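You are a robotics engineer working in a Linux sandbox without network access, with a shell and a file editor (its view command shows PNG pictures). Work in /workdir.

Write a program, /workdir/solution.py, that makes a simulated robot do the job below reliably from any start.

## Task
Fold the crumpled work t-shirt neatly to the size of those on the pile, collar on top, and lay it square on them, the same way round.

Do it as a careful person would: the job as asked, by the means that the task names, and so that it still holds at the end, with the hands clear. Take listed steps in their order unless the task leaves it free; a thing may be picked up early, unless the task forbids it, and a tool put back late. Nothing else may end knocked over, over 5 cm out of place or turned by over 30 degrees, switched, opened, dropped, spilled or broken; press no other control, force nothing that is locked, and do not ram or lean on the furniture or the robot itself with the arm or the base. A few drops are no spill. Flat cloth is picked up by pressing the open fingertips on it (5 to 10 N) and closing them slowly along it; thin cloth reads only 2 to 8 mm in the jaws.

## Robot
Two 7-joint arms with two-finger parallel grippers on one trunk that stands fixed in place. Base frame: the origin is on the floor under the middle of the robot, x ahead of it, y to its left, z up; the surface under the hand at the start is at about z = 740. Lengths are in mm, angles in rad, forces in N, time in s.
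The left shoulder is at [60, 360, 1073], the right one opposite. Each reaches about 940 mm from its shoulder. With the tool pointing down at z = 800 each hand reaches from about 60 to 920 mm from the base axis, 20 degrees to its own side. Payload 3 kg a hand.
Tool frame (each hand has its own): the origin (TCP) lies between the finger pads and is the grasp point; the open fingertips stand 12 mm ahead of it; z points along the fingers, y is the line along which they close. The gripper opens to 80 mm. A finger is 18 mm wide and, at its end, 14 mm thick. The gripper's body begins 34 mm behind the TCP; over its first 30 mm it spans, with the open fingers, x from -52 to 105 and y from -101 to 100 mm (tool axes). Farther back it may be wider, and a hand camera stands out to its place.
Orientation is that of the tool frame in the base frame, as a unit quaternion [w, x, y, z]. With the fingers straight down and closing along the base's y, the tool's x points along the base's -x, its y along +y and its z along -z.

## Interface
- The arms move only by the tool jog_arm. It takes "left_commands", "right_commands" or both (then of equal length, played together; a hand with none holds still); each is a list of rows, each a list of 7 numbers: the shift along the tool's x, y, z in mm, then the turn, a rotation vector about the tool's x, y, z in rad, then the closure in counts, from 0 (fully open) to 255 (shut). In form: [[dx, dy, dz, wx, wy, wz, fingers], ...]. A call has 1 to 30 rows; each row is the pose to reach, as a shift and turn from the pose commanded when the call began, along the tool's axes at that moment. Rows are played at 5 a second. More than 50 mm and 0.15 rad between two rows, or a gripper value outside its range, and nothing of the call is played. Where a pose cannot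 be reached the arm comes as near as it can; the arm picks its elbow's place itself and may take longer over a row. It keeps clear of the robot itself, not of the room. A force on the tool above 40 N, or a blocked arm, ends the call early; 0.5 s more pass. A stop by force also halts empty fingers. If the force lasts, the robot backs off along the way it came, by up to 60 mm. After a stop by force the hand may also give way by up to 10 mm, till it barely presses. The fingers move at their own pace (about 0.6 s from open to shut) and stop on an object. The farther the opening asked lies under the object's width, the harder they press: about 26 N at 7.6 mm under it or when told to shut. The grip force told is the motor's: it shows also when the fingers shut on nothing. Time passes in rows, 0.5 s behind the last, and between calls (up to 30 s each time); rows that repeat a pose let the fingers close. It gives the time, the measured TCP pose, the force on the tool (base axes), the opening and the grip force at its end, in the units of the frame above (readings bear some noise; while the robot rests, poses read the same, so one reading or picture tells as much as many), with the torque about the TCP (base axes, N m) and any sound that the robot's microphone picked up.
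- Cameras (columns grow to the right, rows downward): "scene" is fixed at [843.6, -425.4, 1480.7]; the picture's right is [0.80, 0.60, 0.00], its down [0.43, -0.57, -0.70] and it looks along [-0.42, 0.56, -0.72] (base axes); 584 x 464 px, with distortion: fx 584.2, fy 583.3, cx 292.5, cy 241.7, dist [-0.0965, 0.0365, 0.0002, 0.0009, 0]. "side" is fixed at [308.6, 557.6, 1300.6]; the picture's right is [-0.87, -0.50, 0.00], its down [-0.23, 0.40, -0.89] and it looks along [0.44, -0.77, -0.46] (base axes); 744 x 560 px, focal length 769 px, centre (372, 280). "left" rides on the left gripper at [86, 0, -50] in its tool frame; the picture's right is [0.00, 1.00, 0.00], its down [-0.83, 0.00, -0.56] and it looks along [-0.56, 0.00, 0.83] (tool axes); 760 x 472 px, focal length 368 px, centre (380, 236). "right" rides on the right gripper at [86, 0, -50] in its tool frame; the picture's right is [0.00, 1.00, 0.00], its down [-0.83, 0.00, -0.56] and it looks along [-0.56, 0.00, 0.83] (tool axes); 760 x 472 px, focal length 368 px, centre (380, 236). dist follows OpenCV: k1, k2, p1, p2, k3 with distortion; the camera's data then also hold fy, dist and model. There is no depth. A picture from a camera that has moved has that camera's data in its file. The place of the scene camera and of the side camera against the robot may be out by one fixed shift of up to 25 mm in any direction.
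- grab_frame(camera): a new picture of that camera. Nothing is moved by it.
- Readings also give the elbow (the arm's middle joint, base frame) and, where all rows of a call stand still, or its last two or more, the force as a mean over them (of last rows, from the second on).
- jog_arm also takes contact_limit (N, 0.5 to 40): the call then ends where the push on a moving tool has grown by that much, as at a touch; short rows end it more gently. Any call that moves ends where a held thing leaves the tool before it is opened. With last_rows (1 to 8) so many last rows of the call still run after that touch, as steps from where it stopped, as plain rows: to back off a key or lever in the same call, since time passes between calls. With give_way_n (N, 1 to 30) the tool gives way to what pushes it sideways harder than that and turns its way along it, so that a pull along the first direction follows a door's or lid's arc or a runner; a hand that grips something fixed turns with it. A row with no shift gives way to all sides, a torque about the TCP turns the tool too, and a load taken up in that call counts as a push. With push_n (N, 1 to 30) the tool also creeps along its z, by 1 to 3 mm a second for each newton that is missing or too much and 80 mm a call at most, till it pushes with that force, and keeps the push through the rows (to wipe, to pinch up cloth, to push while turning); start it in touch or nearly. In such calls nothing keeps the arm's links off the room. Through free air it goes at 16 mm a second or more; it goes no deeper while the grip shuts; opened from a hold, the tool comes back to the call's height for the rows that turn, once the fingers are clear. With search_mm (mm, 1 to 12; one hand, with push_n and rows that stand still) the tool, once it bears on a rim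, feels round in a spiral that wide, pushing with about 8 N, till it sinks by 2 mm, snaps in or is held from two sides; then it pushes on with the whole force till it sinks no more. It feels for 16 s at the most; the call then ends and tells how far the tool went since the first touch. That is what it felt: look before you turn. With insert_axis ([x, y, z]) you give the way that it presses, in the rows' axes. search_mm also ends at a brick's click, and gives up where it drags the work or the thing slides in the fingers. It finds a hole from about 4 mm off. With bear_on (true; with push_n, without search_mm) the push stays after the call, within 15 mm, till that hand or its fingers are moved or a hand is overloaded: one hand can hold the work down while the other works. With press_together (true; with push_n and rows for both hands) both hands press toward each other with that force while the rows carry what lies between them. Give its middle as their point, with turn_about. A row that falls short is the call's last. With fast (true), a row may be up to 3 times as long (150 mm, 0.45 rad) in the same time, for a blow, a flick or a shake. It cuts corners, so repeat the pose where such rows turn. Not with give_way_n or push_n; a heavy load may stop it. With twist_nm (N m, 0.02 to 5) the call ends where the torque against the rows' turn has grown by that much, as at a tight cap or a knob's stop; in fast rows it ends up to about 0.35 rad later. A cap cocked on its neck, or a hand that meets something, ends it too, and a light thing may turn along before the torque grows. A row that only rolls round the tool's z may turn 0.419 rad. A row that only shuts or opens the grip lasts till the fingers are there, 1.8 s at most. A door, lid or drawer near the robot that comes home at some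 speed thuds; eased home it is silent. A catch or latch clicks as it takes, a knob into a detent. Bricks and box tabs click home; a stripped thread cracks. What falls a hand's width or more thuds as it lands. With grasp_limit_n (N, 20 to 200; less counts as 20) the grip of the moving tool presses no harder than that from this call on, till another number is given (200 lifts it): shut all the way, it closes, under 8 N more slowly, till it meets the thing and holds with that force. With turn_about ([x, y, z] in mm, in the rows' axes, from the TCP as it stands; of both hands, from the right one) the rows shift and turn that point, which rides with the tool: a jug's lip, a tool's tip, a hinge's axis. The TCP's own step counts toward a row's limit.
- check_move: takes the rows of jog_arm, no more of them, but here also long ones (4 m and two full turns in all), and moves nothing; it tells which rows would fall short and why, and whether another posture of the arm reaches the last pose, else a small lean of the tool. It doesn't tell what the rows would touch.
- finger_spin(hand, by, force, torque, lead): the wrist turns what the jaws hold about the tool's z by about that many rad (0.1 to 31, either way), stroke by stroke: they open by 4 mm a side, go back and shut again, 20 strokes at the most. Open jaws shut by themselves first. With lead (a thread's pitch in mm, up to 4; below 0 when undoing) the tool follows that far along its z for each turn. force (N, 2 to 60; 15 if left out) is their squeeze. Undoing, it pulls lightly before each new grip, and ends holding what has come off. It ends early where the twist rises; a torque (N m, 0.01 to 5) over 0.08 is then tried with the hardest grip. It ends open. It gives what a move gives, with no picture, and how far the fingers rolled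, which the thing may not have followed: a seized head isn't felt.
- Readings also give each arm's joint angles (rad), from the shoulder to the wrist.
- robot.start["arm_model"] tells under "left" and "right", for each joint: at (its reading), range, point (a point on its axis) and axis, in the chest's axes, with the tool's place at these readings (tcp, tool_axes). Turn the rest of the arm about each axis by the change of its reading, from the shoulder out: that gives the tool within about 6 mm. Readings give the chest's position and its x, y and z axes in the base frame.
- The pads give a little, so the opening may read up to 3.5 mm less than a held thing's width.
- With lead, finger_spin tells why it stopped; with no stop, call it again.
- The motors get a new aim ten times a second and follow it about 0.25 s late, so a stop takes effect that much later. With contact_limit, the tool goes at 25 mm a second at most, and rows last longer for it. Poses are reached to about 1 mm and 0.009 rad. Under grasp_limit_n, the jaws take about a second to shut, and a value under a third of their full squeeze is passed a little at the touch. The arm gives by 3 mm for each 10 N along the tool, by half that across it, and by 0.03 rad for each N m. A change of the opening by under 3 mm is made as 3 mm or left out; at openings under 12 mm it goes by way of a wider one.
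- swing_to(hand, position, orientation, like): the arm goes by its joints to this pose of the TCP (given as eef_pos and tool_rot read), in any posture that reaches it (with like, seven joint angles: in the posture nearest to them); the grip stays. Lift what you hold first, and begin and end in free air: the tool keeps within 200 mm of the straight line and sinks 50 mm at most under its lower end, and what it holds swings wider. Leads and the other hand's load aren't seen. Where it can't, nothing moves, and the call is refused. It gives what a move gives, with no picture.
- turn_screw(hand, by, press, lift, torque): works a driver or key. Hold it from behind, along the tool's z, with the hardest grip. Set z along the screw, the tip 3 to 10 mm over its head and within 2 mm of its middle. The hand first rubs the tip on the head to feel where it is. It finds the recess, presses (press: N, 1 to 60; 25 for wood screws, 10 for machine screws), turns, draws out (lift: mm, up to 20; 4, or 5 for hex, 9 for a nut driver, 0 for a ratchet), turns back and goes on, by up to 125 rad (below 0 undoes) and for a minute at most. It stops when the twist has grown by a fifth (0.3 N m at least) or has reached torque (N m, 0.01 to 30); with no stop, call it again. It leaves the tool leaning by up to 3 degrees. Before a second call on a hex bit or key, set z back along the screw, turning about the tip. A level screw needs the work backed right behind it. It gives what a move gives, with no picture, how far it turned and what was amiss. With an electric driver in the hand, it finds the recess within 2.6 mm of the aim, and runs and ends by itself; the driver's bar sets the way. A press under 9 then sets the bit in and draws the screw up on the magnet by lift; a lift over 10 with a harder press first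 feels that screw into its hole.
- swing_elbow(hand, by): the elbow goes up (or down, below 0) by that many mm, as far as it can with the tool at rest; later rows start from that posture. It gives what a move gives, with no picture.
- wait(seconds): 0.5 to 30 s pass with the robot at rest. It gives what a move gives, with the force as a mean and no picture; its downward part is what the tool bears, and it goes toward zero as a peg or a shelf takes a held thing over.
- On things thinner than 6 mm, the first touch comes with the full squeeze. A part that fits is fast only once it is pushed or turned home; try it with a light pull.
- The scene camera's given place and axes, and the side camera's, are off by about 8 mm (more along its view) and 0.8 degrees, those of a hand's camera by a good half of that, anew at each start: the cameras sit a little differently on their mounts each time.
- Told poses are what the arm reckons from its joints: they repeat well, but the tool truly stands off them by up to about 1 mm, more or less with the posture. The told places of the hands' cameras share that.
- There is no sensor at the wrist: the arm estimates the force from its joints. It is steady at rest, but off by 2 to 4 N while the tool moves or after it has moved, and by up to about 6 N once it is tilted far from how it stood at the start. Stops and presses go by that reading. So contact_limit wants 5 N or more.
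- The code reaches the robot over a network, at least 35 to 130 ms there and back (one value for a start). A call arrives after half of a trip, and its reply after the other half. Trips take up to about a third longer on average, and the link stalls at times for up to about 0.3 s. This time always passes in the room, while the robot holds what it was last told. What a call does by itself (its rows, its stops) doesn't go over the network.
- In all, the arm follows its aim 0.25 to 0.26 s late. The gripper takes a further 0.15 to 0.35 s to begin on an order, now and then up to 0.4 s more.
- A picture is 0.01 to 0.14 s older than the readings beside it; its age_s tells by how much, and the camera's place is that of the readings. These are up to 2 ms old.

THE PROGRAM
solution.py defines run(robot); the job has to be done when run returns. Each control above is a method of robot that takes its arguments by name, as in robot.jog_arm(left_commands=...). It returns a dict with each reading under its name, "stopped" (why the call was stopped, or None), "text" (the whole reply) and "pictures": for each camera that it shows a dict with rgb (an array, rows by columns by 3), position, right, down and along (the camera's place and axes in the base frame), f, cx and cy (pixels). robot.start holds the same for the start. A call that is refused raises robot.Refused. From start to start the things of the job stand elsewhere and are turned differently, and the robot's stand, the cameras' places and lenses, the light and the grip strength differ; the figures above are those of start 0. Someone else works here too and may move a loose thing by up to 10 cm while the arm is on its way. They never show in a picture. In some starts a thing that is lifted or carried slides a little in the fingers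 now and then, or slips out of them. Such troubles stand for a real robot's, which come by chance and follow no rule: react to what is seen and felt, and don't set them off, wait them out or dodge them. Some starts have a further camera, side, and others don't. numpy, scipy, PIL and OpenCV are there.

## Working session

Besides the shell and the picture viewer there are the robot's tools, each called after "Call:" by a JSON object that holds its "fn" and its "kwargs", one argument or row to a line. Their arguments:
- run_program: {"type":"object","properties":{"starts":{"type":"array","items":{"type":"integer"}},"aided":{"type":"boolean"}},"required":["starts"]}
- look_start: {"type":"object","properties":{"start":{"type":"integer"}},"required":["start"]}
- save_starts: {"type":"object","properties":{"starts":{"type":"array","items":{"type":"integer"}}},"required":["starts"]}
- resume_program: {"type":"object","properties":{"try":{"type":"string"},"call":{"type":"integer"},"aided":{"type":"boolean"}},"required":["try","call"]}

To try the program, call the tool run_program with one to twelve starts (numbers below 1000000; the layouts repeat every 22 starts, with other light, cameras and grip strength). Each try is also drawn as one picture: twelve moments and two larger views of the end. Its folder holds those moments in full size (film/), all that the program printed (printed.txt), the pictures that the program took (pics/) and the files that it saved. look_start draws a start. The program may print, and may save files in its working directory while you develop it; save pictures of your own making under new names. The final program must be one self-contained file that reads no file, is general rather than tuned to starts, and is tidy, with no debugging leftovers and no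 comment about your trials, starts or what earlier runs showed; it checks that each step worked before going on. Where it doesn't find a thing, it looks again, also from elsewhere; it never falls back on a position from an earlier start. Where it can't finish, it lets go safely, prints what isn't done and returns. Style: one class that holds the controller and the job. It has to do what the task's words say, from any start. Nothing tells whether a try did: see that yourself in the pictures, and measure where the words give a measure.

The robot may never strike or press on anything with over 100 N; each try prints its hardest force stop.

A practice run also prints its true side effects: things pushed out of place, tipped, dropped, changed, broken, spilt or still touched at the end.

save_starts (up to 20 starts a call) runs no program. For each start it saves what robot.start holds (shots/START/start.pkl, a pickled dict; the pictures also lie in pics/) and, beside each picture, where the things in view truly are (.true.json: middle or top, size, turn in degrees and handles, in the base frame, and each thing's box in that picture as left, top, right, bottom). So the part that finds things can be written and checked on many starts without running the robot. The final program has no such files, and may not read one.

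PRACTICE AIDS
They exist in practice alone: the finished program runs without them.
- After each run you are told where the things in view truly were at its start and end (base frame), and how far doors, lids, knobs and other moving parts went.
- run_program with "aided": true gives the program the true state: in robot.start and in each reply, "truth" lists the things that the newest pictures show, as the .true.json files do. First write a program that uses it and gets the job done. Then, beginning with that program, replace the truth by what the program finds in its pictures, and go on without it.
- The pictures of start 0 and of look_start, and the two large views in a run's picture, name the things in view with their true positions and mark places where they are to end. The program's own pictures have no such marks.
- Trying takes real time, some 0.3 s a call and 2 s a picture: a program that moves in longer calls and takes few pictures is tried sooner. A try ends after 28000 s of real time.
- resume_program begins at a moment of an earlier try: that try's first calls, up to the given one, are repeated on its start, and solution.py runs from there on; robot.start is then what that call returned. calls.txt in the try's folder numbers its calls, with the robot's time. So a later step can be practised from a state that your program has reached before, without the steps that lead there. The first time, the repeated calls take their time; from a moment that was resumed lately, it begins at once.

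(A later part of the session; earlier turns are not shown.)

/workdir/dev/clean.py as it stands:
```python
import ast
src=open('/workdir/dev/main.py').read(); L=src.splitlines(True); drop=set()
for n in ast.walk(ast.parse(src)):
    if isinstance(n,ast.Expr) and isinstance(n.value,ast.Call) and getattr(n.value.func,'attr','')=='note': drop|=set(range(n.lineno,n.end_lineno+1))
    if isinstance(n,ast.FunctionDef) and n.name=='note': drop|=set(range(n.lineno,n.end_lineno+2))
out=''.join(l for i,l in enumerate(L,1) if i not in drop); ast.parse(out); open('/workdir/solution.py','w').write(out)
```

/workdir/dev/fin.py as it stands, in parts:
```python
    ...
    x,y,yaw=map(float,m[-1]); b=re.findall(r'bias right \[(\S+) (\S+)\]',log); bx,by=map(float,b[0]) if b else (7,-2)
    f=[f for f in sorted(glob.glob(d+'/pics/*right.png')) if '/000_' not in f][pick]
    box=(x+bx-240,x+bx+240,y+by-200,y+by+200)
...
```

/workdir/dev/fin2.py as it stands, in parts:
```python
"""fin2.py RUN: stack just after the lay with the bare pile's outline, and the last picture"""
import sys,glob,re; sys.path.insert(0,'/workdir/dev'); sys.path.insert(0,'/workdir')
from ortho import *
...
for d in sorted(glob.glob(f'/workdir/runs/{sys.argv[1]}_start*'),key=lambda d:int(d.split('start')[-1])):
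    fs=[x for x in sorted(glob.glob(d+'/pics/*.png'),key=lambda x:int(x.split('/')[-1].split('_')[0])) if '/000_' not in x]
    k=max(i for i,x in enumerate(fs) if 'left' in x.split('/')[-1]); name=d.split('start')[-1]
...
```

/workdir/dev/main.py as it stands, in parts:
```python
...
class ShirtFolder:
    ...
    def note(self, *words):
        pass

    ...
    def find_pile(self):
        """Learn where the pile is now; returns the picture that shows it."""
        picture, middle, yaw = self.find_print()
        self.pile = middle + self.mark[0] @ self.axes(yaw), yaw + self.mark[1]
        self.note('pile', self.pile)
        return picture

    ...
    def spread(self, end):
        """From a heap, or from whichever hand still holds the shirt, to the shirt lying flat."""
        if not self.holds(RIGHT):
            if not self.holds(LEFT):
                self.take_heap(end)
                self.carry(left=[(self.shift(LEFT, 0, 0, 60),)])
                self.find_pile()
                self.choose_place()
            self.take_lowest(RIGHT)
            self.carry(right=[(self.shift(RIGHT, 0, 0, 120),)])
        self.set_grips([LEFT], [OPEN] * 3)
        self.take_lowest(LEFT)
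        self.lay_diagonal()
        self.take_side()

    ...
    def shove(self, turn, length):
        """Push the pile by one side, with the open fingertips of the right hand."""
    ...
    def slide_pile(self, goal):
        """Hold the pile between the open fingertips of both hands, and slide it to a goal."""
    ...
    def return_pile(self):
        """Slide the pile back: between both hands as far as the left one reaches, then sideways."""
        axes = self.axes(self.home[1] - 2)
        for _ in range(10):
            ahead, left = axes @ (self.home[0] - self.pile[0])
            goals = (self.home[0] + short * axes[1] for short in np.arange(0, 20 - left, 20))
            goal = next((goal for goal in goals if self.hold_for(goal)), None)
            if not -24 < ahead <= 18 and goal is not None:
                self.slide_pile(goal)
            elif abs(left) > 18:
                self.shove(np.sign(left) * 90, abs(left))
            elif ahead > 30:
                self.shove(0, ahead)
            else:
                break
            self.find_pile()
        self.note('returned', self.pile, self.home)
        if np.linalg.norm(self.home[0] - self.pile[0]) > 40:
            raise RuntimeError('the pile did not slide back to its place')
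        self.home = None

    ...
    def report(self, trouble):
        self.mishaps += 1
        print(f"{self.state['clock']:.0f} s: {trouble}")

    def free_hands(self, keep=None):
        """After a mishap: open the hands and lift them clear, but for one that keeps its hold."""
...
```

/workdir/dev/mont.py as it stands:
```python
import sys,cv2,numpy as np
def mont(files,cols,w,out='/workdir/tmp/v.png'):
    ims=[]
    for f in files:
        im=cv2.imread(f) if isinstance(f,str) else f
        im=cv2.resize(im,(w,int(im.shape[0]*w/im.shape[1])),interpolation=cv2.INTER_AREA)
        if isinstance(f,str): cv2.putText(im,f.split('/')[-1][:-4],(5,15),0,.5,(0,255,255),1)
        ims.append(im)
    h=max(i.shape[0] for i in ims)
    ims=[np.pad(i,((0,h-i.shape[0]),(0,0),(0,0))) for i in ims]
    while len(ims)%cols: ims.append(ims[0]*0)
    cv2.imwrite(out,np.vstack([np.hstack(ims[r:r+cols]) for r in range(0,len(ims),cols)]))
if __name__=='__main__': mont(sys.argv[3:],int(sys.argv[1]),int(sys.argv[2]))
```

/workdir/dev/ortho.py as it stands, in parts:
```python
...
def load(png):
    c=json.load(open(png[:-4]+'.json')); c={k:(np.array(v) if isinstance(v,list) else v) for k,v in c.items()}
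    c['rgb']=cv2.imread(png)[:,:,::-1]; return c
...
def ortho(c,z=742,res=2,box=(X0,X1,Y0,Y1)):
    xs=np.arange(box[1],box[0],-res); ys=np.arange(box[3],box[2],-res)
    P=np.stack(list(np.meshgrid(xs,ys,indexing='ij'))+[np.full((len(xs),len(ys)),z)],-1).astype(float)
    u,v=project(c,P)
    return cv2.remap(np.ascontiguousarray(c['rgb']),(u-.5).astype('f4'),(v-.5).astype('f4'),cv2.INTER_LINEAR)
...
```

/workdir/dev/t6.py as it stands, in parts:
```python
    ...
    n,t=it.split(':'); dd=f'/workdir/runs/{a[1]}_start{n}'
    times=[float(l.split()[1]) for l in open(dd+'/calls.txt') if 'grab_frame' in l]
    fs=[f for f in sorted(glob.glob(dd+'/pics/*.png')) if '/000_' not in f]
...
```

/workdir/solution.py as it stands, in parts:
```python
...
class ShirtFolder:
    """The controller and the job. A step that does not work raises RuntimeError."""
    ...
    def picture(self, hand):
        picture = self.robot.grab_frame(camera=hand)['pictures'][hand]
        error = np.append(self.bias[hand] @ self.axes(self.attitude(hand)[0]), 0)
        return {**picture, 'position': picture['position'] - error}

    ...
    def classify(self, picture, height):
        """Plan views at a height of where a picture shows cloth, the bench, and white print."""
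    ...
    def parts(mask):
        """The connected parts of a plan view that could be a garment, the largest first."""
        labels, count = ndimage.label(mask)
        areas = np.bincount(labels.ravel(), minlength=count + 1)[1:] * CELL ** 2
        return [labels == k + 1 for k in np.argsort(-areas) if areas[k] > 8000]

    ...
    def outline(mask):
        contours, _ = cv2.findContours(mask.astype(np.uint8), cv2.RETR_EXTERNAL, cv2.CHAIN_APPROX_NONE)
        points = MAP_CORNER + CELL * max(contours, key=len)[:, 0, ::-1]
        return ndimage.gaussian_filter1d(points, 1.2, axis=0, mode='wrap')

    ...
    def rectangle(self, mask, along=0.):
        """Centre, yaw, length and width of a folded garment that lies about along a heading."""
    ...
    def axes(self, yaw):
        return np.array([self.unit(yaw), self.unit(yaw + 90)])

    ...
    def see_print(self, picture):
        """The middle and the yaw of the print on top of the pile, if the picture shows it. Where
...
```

```bash
cd /workdir; python3 - <<'E'
s=open('dev/main.py').read()
a=s.index("            if not -24 < ahead <= 18 and goal"); b=s.index("            self.find_pile()\n        self.note('returned'")
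s=s[:a]+"""            try:
                if (ahead > 18 or ahead < -24) and goal is not None:
                    self.slide_pile(goal)
                elif abs(left) > 18:
                    self.shove(np.sign(left) * 90, abs(left))
                elif ahead > 30:
                    self.shove(0, ahead)
                else:
                    break
            except RuntimeError as trouble:
                self.report(trouble)
                self.free_hands()
"""+s[b:]
open('dev/main.py','w').write(s)
E
cp dev/main.py dev/main_v14.py; python3 dev/clean.py; cp solution.py dev/solution_v14.py; diff dev/solution_v13.py solution.py; python3 -c "import solution"
```

```text
45c45
< HALF_WIDTH, FOLDED_LENGTH = PILE_WIDTH / 2 - 8, PILE_LENGTH - 22
---
> HALF_WIDTH, FOLDED_LENGTH = PILE_WIDTH / 2 - 8, PILE_LENGTH - 30
854,861c854,865
<             if ahead > 18 and goal is not None:
<                 self.slide_pile(goal)
<             elif abs(left) > 18:
<                 self.shove(np.sign(left) * 90, abs(left))
<             elif ahead > 30:
<                 self.shove(0, ahead)
<             else:
<                 break
---
>             try:
>                 if (ahead > 18 or ahead < -24) and goal is not None:
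>                     self.slide_pile(goal)
>                 elif abs(left) > 18:
>                     self.shove(np.sign(left) * 90, abs(left))
>                 elif ahead > 30:
>                     self.shove(0, ahead)
>                 else:
>                     break
>             except RuntimeError as trouble:
>                 self.report(trouble)
>                 self.free_hands()
892c896
<         goal, yaw = self.pile[0], self.pile[1] - 1
---
>         goal, yaw = self.pile
899c903
<         far, near = goal + (PILE_LENGTH / 2 + 5) * forward, goal - (PILE_LENGTH / 2 - 26) * forward
---
>         far, near = goal + (PILE_LENGTH / 2 + 5) * forward, goal - (PILE_LENGTH / 2 - 27) * forward
927c931
<         return length < PILE_LENGTH + 28 and width < PILE_WIDTH + 22 and sticking_out < 22 and abs(self.mark[1]) < 10
---
>         return length < PILE_LENGTH + 16 and width < PILE_WIDTH + 22 and sticking_out < 22 and abs(self.mark[1]) < 10
```

Call:
{"fn": "run_program", "kwargs": {
  "starts": [380,330,331,332,333,334,335,337,341,344,345,350],
  "aided": false
}}

```text
start 380: the program ran to its end; ended at 1513 s after 637 calls; force stops 0; side effects: none; picture: runs/082_start380/film.png
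truly, at the start (base frame, mm): blue work t-shirt middle [764.0, 99.0, 752.0], its own corners (two of the hem, then the upper outer ends) [[731.0, -161.0, 741.0], [871.0, -25.0, 742.0], [820.0, 258.0, 744.0], [756.0, -111.0, 741.0]], the middle of its top edge [858.0, 241.0, 742.0], 33% lying open
truly, at the end (base frame, mm): blue work t-shirt middle [814.0, -444.0, 795.0], its own corners (two of the hem, then the upper outer ends) [[956.0, -393.0, 786.0], [917.0, -560.0, 785.0], [877.0, -474.0, 798.0], [900.0, -426.0, 786.0]], the middle of its top edge [995.0, -451.0, 781.0], 29% lying open
460 s: the shirt does not lie square on the pile
679 s: the shirt does not lie flat
789 s: the shoulder does not show on the spread shirt
850 s: the shoulder does not show on the spread shirt
978 s: the shoulder does not show on the spread shirt
1044 s: the shoulder does not show on the spread shirt

start 330: the program ran to its end; ended at 462 s after 194 calls; force stops 0; side effects: none; picture: runs/082_start330/film.png
truly, at the start (base frame, mm): blue work t-shirt middle [704.0, 23.0, 752.0], its own corners (two of the hem, then the upper outer ends) [[614.0, -223.0, 741.0], [780.0, -123.0, 742.0], [794.0, 165.0, 744.0], [648.0, -180.0, 741.0]], the middle of its top edge [828.0, 139.0, 742.0], 33% lying open; folded work t-shirt middle [790.0, -491.0, 769.0], turned -93.0 degrees; folded work t-shirt middle [795.0, -503.0, 749.0], turned -95.0 degrees
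truly, at the end (base frame, mm): blue work t-shirt middle [769.0, -490.0, 796.0], its own corners (two of the hem, then the upper outer ends) [[921.0, -434.0, 787.0], [870.0, -583.0, 795.0], [827.0, -537.0, 811.0], [854.0, -389.0, 812.0]], the middle of its top edge [947.0, -480.0, 781.0], 26% lying open

start 331: the program ran to its end; ended at 426 s after 173 calls; force stops 0; side effects: none; picture: runs/082_start331/film.png
truly, at the start (base frame, mm): blue work t-shirt middle [597.0, -1.0, 752.0], its own corners (two of the hem, then the upper outer ends) [[538.0, -256.0, 741.0], [691.0, -136.0, 742.0], [669.0, 151.0, 744.0], [567.0, -209.0, 741.0]], the middle of its top edge [706.0, 130.0, 742.0], 33% lying open; folded work t-shirt middle [735.0, -542.0, 769.0], turned -79.0 degrees; folded work t-shirt middle [740.0, -542.0, 749.0], turned -81.0 degrees
truly, at the end (base frame, mm): blue work t-shirt middle [711.0, -547.0, 794.0], its own corners (two of the hem, then the upper outer ends) [[843.0, -497.0, 796.0], [866.0, -566.0, 784.0], [773.0, -566.0, 804.0], [786.0, -446.0, 789.0]], the middle of its top edge [892.0, -522.0, 781.0], 26% lying open

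start 332: the program ran to its end; ended at 441 s after 191 calls; force stops 0; side effects: none; picture: runs/082_start332/film.png
truly, at the start (base frame, mm): blue work t-shirt middle [705.0, 102.0, 752.0], its own corners (two of the hem, then the upper outer ends) [[606.0, -140.0, 741.0], [776.0, -46.0, 742.0], [801.0, 241.0, 744.0], [642.0, -99.0, 741.0]], the middle of its top edge [834.0, 214.0, 742.0], 33% lying open; folded work t-shirt middle [728.0, -442.0, 769.0], turned -90.0 degrees; folded work t-shirt middle [734.0, -451.0, 749.0], turned -92.0 degrees
truly, at the end (base frame, mm): blue work t-shirt middle [703.0, -436.0, 794.0], its own corners (two of the hem, then the upper outer ends) [[829.0, -353.0, 790.0], [802.0, -510.0, 781.0], [778.0, -481.0, 801.0], [807.0, -361.0, 807.0]], the middle of its top edge [885.0, -424.0, 781.0], 28% lying open

start 333: the program ran to its end; ended at 438 s after 191 calls; force stops 0; side effects: none; picture: runs/082_start333/film.png
truly, at the start (base frame, mm): blue work t-shirt middle [671.0, 53.0, 752.0], its own corners (two of the hem, then the upper outer ends) [[589.0, -196.0, 741.0], [753.0, -90.0, 742.0], [756.0, 198.0, 744.0], [623.0, -152.0, 741.0]], the middle of its top edge [791.0, 174.0, 742.0], 33% lying open; folded work t-shirt middle [754.0, -516.0, 769.0], turned -89.0 degrees; folded work t-shirt middle [760.0, -523.0, 749.0], turned -91.0 degrees
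truly, at the end (base frame, mm): blue work t-shirt middle [724.0, -510.0, 793.0], its own corners (two of the hem, then the upper outer ends) [[864.0, -445.0, 783.0], [880.0, -582.0, 790.0], [800.0, -559.0, 809.0], [809.0, -422.0, 800.0]], the middle of its top edge [902.0, -510.0, 781.0], 27% lying open

start 334: the program ran to its end; ended at 427 s after 184 calls; force stops 0; side effects: none; picture: runs/082_start334/film.png
truly, at the start (base frame, mm): blue work t-shirt middle [663.0, 115.0, 752.0], its own corners (two of the hem, then the upper outer ends) [[605.0, -141.0, 741.0], [758.0, -20.0, 742.0], [735.0, 267.0, 744.0], [634.0, -94.0, 741.0]], the middle of its top edge [771.0, 246.0, 742.0], 33% lying open; folded work t-shirt middle [713.0, -377.0, 769.0], turned -91.0 degrees; folded work t-shirt middle [719.0, -386.0, 749.0], turned -93.0 degrees
truly, at the end (base frame, mm): blue work t-shirt middle [692.0, -373.0, 794.0], its own corners (two of the hem, then the upper outer ends) [[823.0, -327.0, 788.0], [831.0, -459.0, 782.0], [755.0, -405.0, 795.0], [791.0, -280.0, 804.0]], the middle of its top edge [876.0, -367.0, 781.0], 27% lying open

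start 335: the program ran to its end; ended at 409 s after 173 calls; force stops 0; side effects: none; picture: runs/082_start335/film.png
truly, at the start (base frame, mm): blue work t-shirt middle [617.0, -25.0, 752.0], its own corners (two of the hem, then the upper outer ends) [[619.0, -287.0, 741.0], [740.0, -135.0, 742.0], [652.0, 139.0, 744.0], [637.0, -235.0, 741.0]], the middle of its top edge [693.0, 127.0, 742.0], 33% lying open; folded work t-shirt middle [672.0, -542.0, 769.0], turned -88.0 degrees; folded work t-shirt middle [677.0, -548.0, 749.0], turned -90.0 degrees
truly, at the end (base frame, mm): blue work t-shirt middle [649.0, -549.0, 795.0], its own corners (two of the hem, then the upper outer ends) [[784.0, -513.0, 788.0], [781.0, -600.0, 796.0], [720.0, -591.0, 814.0], [728.0, -447.0, 802.0]], the middle of its top edge [827.0, -542.0, 781.0], 27% lying open

start 337: the program ran to its end; ended at 422 s after 181 calls; force stops 0; side effects: none; picture: runs/082_start337/film.png
truly, at the start (base frame, mm): blue work t-shirt middle [627.0, 26.0, 752.0], its own corners (two of the hem, then the upper outer ends) [[494.0, -199.0, 741.0], [676.0, -131.0, 742.0], [742.0, 149.0, 744.0], [536.0, -163.0, 741.0]], the middle of its top edge [771.0, 118.0, 742.0], 33% lying open; folded work t-shirt middle [610.0, -510.0, 769.0], turned -95.0 degrees; folded work t-shirt middle [615.0, -525.0, 749.0], turned -97.0 degrees
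truly, at the end (base frame, mm): blue work t-shirt middle [590.0, -505.0, 794.0], its own corners (two of the hem, then the upper outer ends) [[719.0, -456.0, 782.0], [669.0, -552.0, 792.0], [682.0, -568.0, 787.0], [706.0, -447.0, 793.0]], the middle of its top edge [788.0, -515.0, 781.0], 29% lying open; folded work t-shirt middle [608.0, -505.0, 769.0], turned -95.0 degrees; folded work t-shirt middle [614.0, -514.0, 749.0], turned -97.0 degrees

start 341: the program ran to its end; ended at 1070 s after 457 calls; force stops 0; side effects: none; picture: runs/082_start341/film.png
truly, at the start (base frame, mm): blue work t-shirt middle [547.0, 147.0, 752.0], its own corners (two of the hem, then the upper outer ends) [[509.0, -112.0, 741.0], [652.0, 20.0, 742.0], [606.0, 304.0, 744.0], [534.0, -64.0, 741.0]], the middle of its top edge [645.0, 286.0, 742.0], 33% lying open; folded work t-shirt middle [683.0, -390.0, 769.0], turned -95.0 degrees; folded work t-shirt middle [687.0, -405.0, 749.0], turned -98.0 degrees
truly, at the end (base frame, mm): blue work t-shirt middle [663.0, -378.0, 795.0], its own corners (two of the hem, then the upper outer ends) [[776.0, -291.0, 787.0], [748.0, -472.0, 781.0], [771.0, -448.0, 808.0], [759.0, -294.0, 795.0]], the middle of its top edge [855.0, -374.0, 781.0], 28% lying open
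418 s: the shirt does not lie square on the pile
580 s: the shoulder does not show on the spread shirt
660 s: the shirt lies with its hem to the left

start 344: the program ran to its end; ended at 463 s after 191 calls; force stops 0; side effects: none; picture: runs/082_start344/film.png
truly, at the start (base frame, mm): blue work t-shirt middle [688.0, -14.0, 752.0], its own corners (two of the hem, then the upper outer ends) [[669.0, -276.0, 741.0], [802.0, -133.0, 742.0], [735.0, 147.0, 744.0], [691.0, -225.0, 741.0]], the middle of its top edge [775.0, 132.0, 742.0], 33% lying open; folded work t-shirt middle [821.0, -526.0, 769.0], turned -92.0 degrees; folded work t-shirt middle [827.0, -536.0, 749.0], turned -94.0 degrees
truly, at the end (base frame, mm): blue work t-shirt middle [812.0, -523.0, 797.0], its own corners (two of the hem, then the upper outer ends) [[949.0, -463.0, 785.0], [919.0, -621.0, 794.0], [886.0, -591.0, 813.0], [913.0, -421.0, 805.0]], the middle of its top edge [997.0, -523.0, 781.0], 26% lying open

start 345: the program ran to its end; ended at 445 s after 191 calls; force stops 0; side effects: none; picture: runs/082_start345/film.png
truly, at the start (base frame, mm): blue work t-shirt middle [655.0, 116.0, 752.0], its own corners (two of the hem, then the upper outer ends) [[566.0, -131.0, 741.0], [732.0, -29.0, 742.0], [744.0, 258.0, 744.0], [601.0, -88.0, 741.0]], the middle of its top edge [778.0, 233.0, 742.0], 33% lying open
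truly, at the end (base frame, mm): blue work t-shirt middle [770.0, -411.0, 794.0], its own corners (two of the hem, then the upper outer ends) [[891.0, -299.0, 782.0], [879.0, -459.0, 787.0], [859.0, -441.0, 801.0], [840.0, -324.0, 801.0]], the middle of its top edge [952.0, -377.0, 781.0], 28% lying open

start 350: the program ran to its end; ended at 449 s after 193 calls; force stops 0; side effects: none; picture: runs/082_start350/film.png
truly, at the start (base frame, mm): blue work t-shirt middle [666.0, 77.0, 752.0], its own corners (two of the hem, then the upper outer ends) [[603.0, -177.0, 741.0], [758.0, -59.0, 742.0], [741.0, 228.0, 744.0], [633.0, -131.0, 741.0]], the middle of its top edge [777.0, 206.0, 742.0], 33% lying open
truly, at the end (base frame, mm): blue work t-shirt middle [747.0, -446.0, 795.0], its own corners (two of the hem, then the upper outer ends) [[876.0, -370.0, 786.0], [833.0, -508.0, 781.0], [849.0, -495.0, 807.0], [822.0, -344.0, 797.0]], the middle of its top edge [939.0, -434.0, 781.0], 29% lying open
```

```bash
cd /workdir; python3 dev/fin2.py 082 last
```

```text
330 pile 355x283 stack 358x284 turn +2.5 beyond pile: far +4 near -2 left +3 right +3 | end 350x284 pile moved [14.  1.] -1.0
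331 pile 352x275 stack 359x269 turn +0.0 beyond pile: far +8 near -0 left -4 right -3 | end 359x271 pile moved [5. 4.] -1.0
332 pile 362x286 stack 378x290 turn -1.5 beyond pile: far +11 near +6 left +4 right +0 | end 378x288 pile moved [-5.  5.] +1.0
333 pile 359x285 stack 362x294 turn +0.0 beyond pile: far -0 near +3 left +14 right -5 | end 363x290 pile moved [-5.  1.] +0.5
334 pile 361x285 stack 373x291 turn -2.0 beyond pile: far +6 near +9 left +4 right +1 | end 374x289 pile moved [6. 8.] +2.0
335 pile 364x286 stack 364x292 turn -3.0 beyond pile: far -1 near +3 left -5 right +13 | end 363x297 pile moved [-0.  2.] +0.5
337 pile 365x288 stack 386x289 turn +2.0 beyond pile: far +22 near -1 left +1 right +1 | end 384x290 pile moved [-2.  5.] -1.0
341 pile 366x288 stack 382x285 turn -1.5 beyond pile: far +5 near +10 left +3 right -4 | end 383x285 pile moved [6. 5.] +3.0
344 pile 360x284 stack 371x282 turn +0.5 beyond pile: far +3 near +8 left -2 right +2 | end 373x282 pile moved [25.  8.] -3.5
345 pile 357x282 stack 367x296 turn +0.0 beyond pile: far +4 near +6 left +12 right +2 | end 367x296 pile moved [2. 6.] -1.0
350 pile 362x288 stack 388x293 turn -0.5 beyond pile: far +16 near +10 left +5 right +0 | end 387x294 pile moved [-1.  6.] -1.0
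380 pile 354x284 stack 366x306 turn +0.0 beyond pile: far +7 near +5 left +17 right +6 | end 366x307 pile moved [24.  6.] -3.5
```

View /workdir/tmp/v.png

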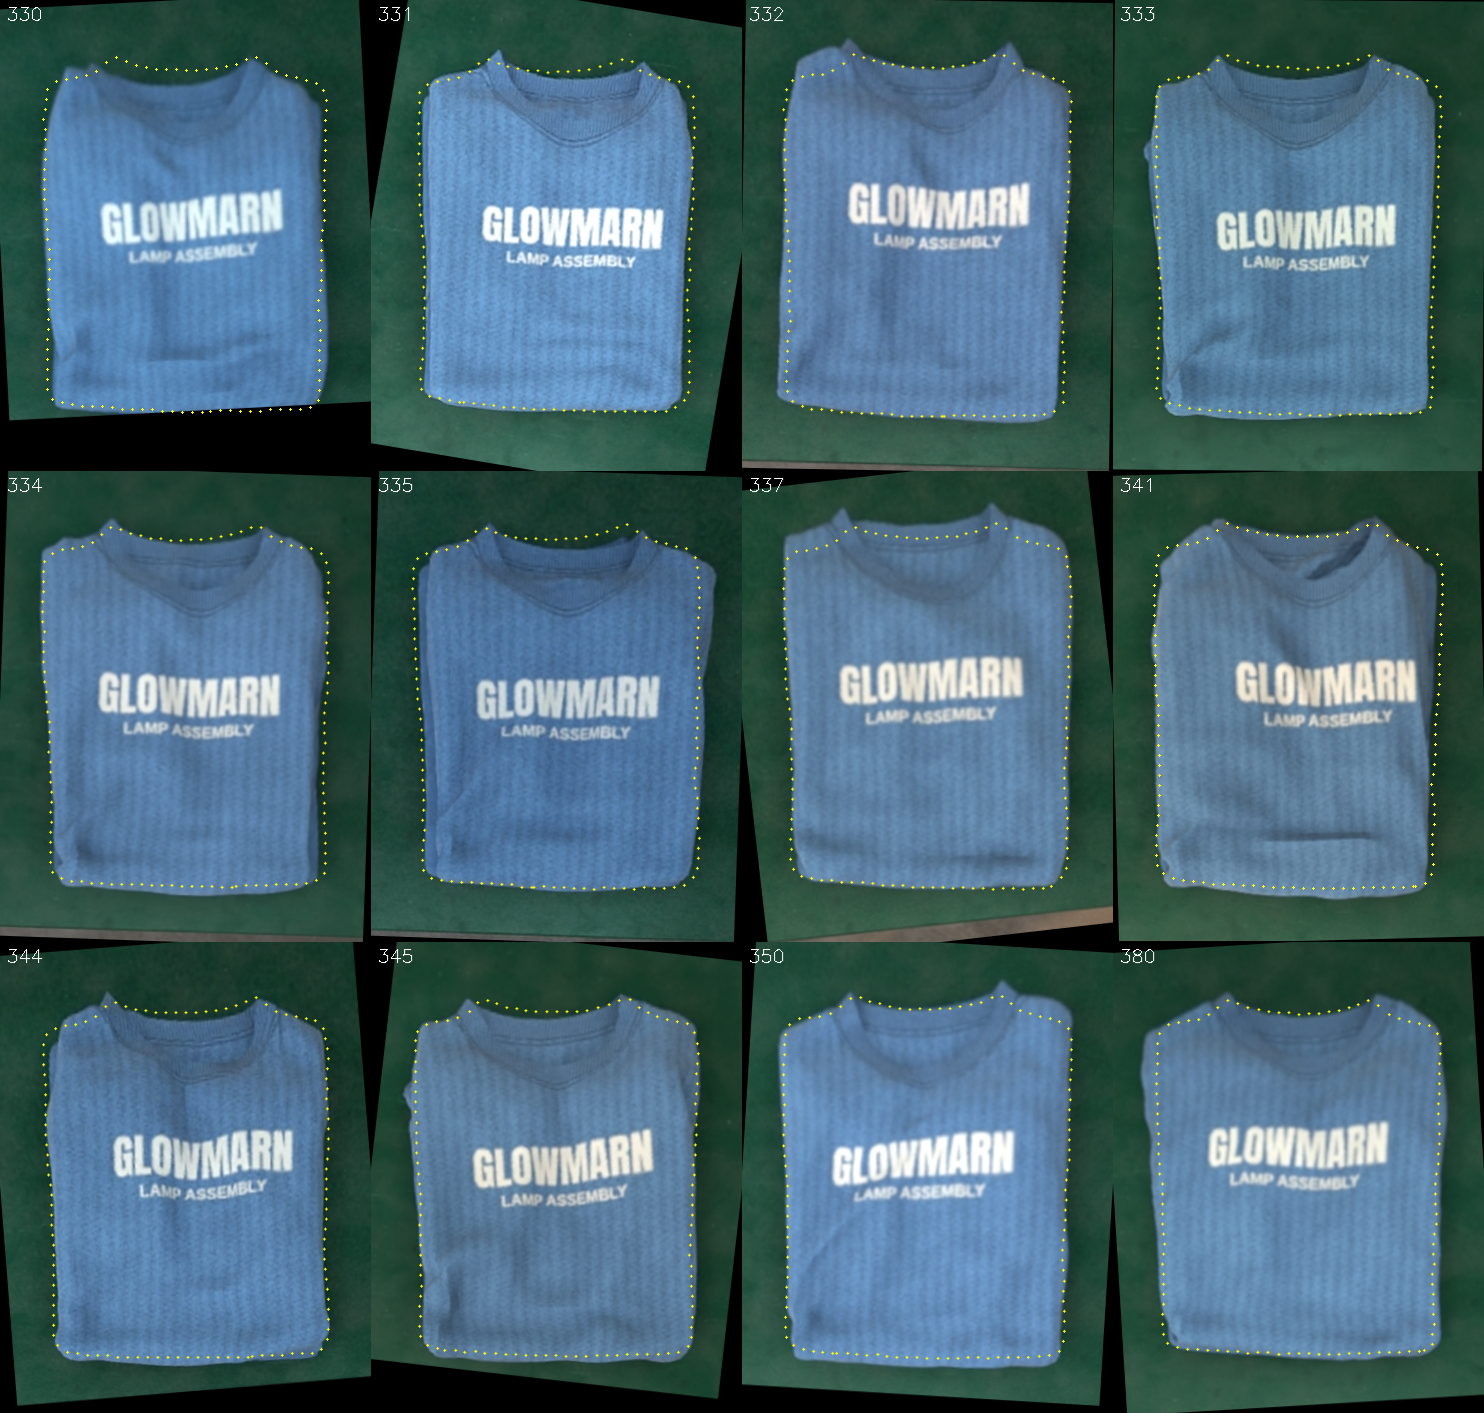

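```bash
cd /workdir; cmp solution.py dev/solution_v14.py && echo same; grep -nE 'open\(|truth|note\(|pickle|start [0-9]|trial|debug' solution.py; python3 - <<'E'
import sys,glob,re; sys.path.insert(0,'/workdir/dev')
from ortho import *
from mont import mont
import solution_v14 as S
f=S.ShirtFolder.__new__(S.ShirtFolder); ims=[]
for st,t in (('341',418),('380',460)):
    d='/workdir/runs/082_start'+st
    n=max(int(l.split()[0]) for l in open(d+'/calls.txt') if 'grab_frame' in l and float(l.split()[1])<t)
    x=min(glob.glob(d+'/pics/*right.png'),key=lambda x:abs(int(x.split('/')[-1].split('_')[0])-n)); p=load(x)
    m=f.parts(f.classify(p,791)[0])[0]; c,yaw,L,W=f.rectangle(m)
    along,aside=f.axes(yaw)@(f.outline(m)-c).T; fl=aside[np.abs(along)<L/2-45]
    f.pile=None; f.loaded=True; pr=f.see_print(p)
    print(st,x[-13:],round(L),round(W),'out',round(W/2-min(np.median(fl[fl>0]),-np.median(fl[fl<0]))),'yaw',yaw,'print',round(pr[1],1))
    box=(c[0]-240,c[0]+240,c[1]-200,c[1]+200); im=cv2.convertScaleAbs(ortho(p,791,1.,box)[:,:,::-1].copy(),alpha=1.2); cv2.putText(im,st,(6,20),0,.6,(255,255,255),1); ims.append(im)
mont(ims,2,ims[0].shape[1])
E
```

```text
same
341 167_right.png 358 284 out 6 yaw -4.5 print -4.1
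380 188_right.png 332 273 out 5 yaw 2.0 print 2.6
```

View /workdir/tmp/v.png

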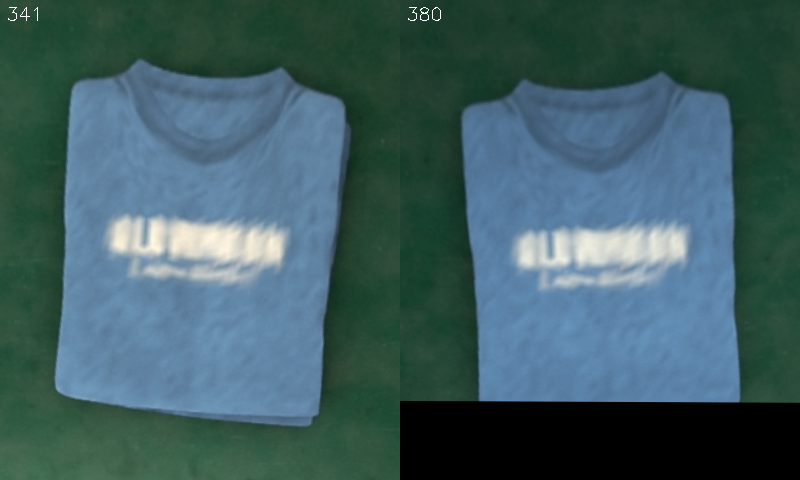

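```bash
cd /workdir; python3 - <<'E'
import sys,glob,re; sys.path.insert(0,'/workdir/dev')
from ortho import *
from mont import mont
import solution_v14 as S
f=S.ShirtFolder.__new__(S.ShirtFolder); ims=[]
for st,t in (('341',418),('380',460)):
    d='/workdir/runs/082_start'+st
    n=sum(1 for l in open(d+'/calls.txt') if 'grab_frame' in l and float(l.split()[1])<t)
    fs=[x for x in sorted(glob.glob(d+'/pics/*.png'),key=lambda x:int(x.split('/')[-1].split('_')[0])) if '/000_' not in x]
    x=fs[n-1]; p=load(x)
    m=f.parts(f.classify(p,791)[0])[0]; c,yaw,L,W=f.rectangle(m)
    along,aside=f.axes(yaw)@(f.outline(m)-c).T; fl=aside[np.abs(along)<L/2-45]
    f.pile=None; f.loaded=True; pr=f.see_print(p)
    print(st,x[-13:],round(L),round(W),'out',round(W/2-min(np.median(fl[fl>0]),-np.median(fl[fl<0]))),'yaw',yaw,'print',round(pr[1],1))
    box=(c[0]-240,c[0]+240,c[1]-200,c[1]+200); im=cv2.convertScaleAbs(ortho(p,791,1.,box)[:,:,::-1].copy(),alpha=1.2); cv2.putText(im,st,(6,20),0,.6,(255,255,255),1); ims.append(im)
mont(ims,2,ims[0].shape[1])
E
```

```text
341 203_right.png 390 290 out 3 yaw 0.0 print 3.0
380 227_right.png 365 325 out 19 yaw -2.5 print 10.1
```

View /workdir/tmp/v.png

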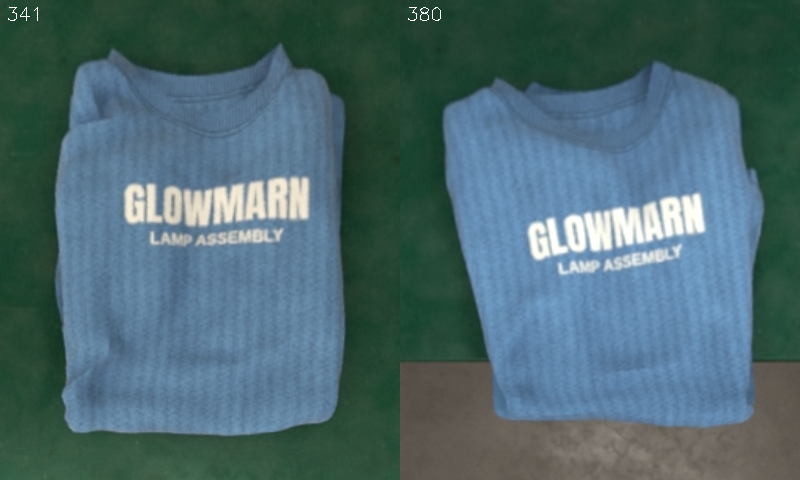

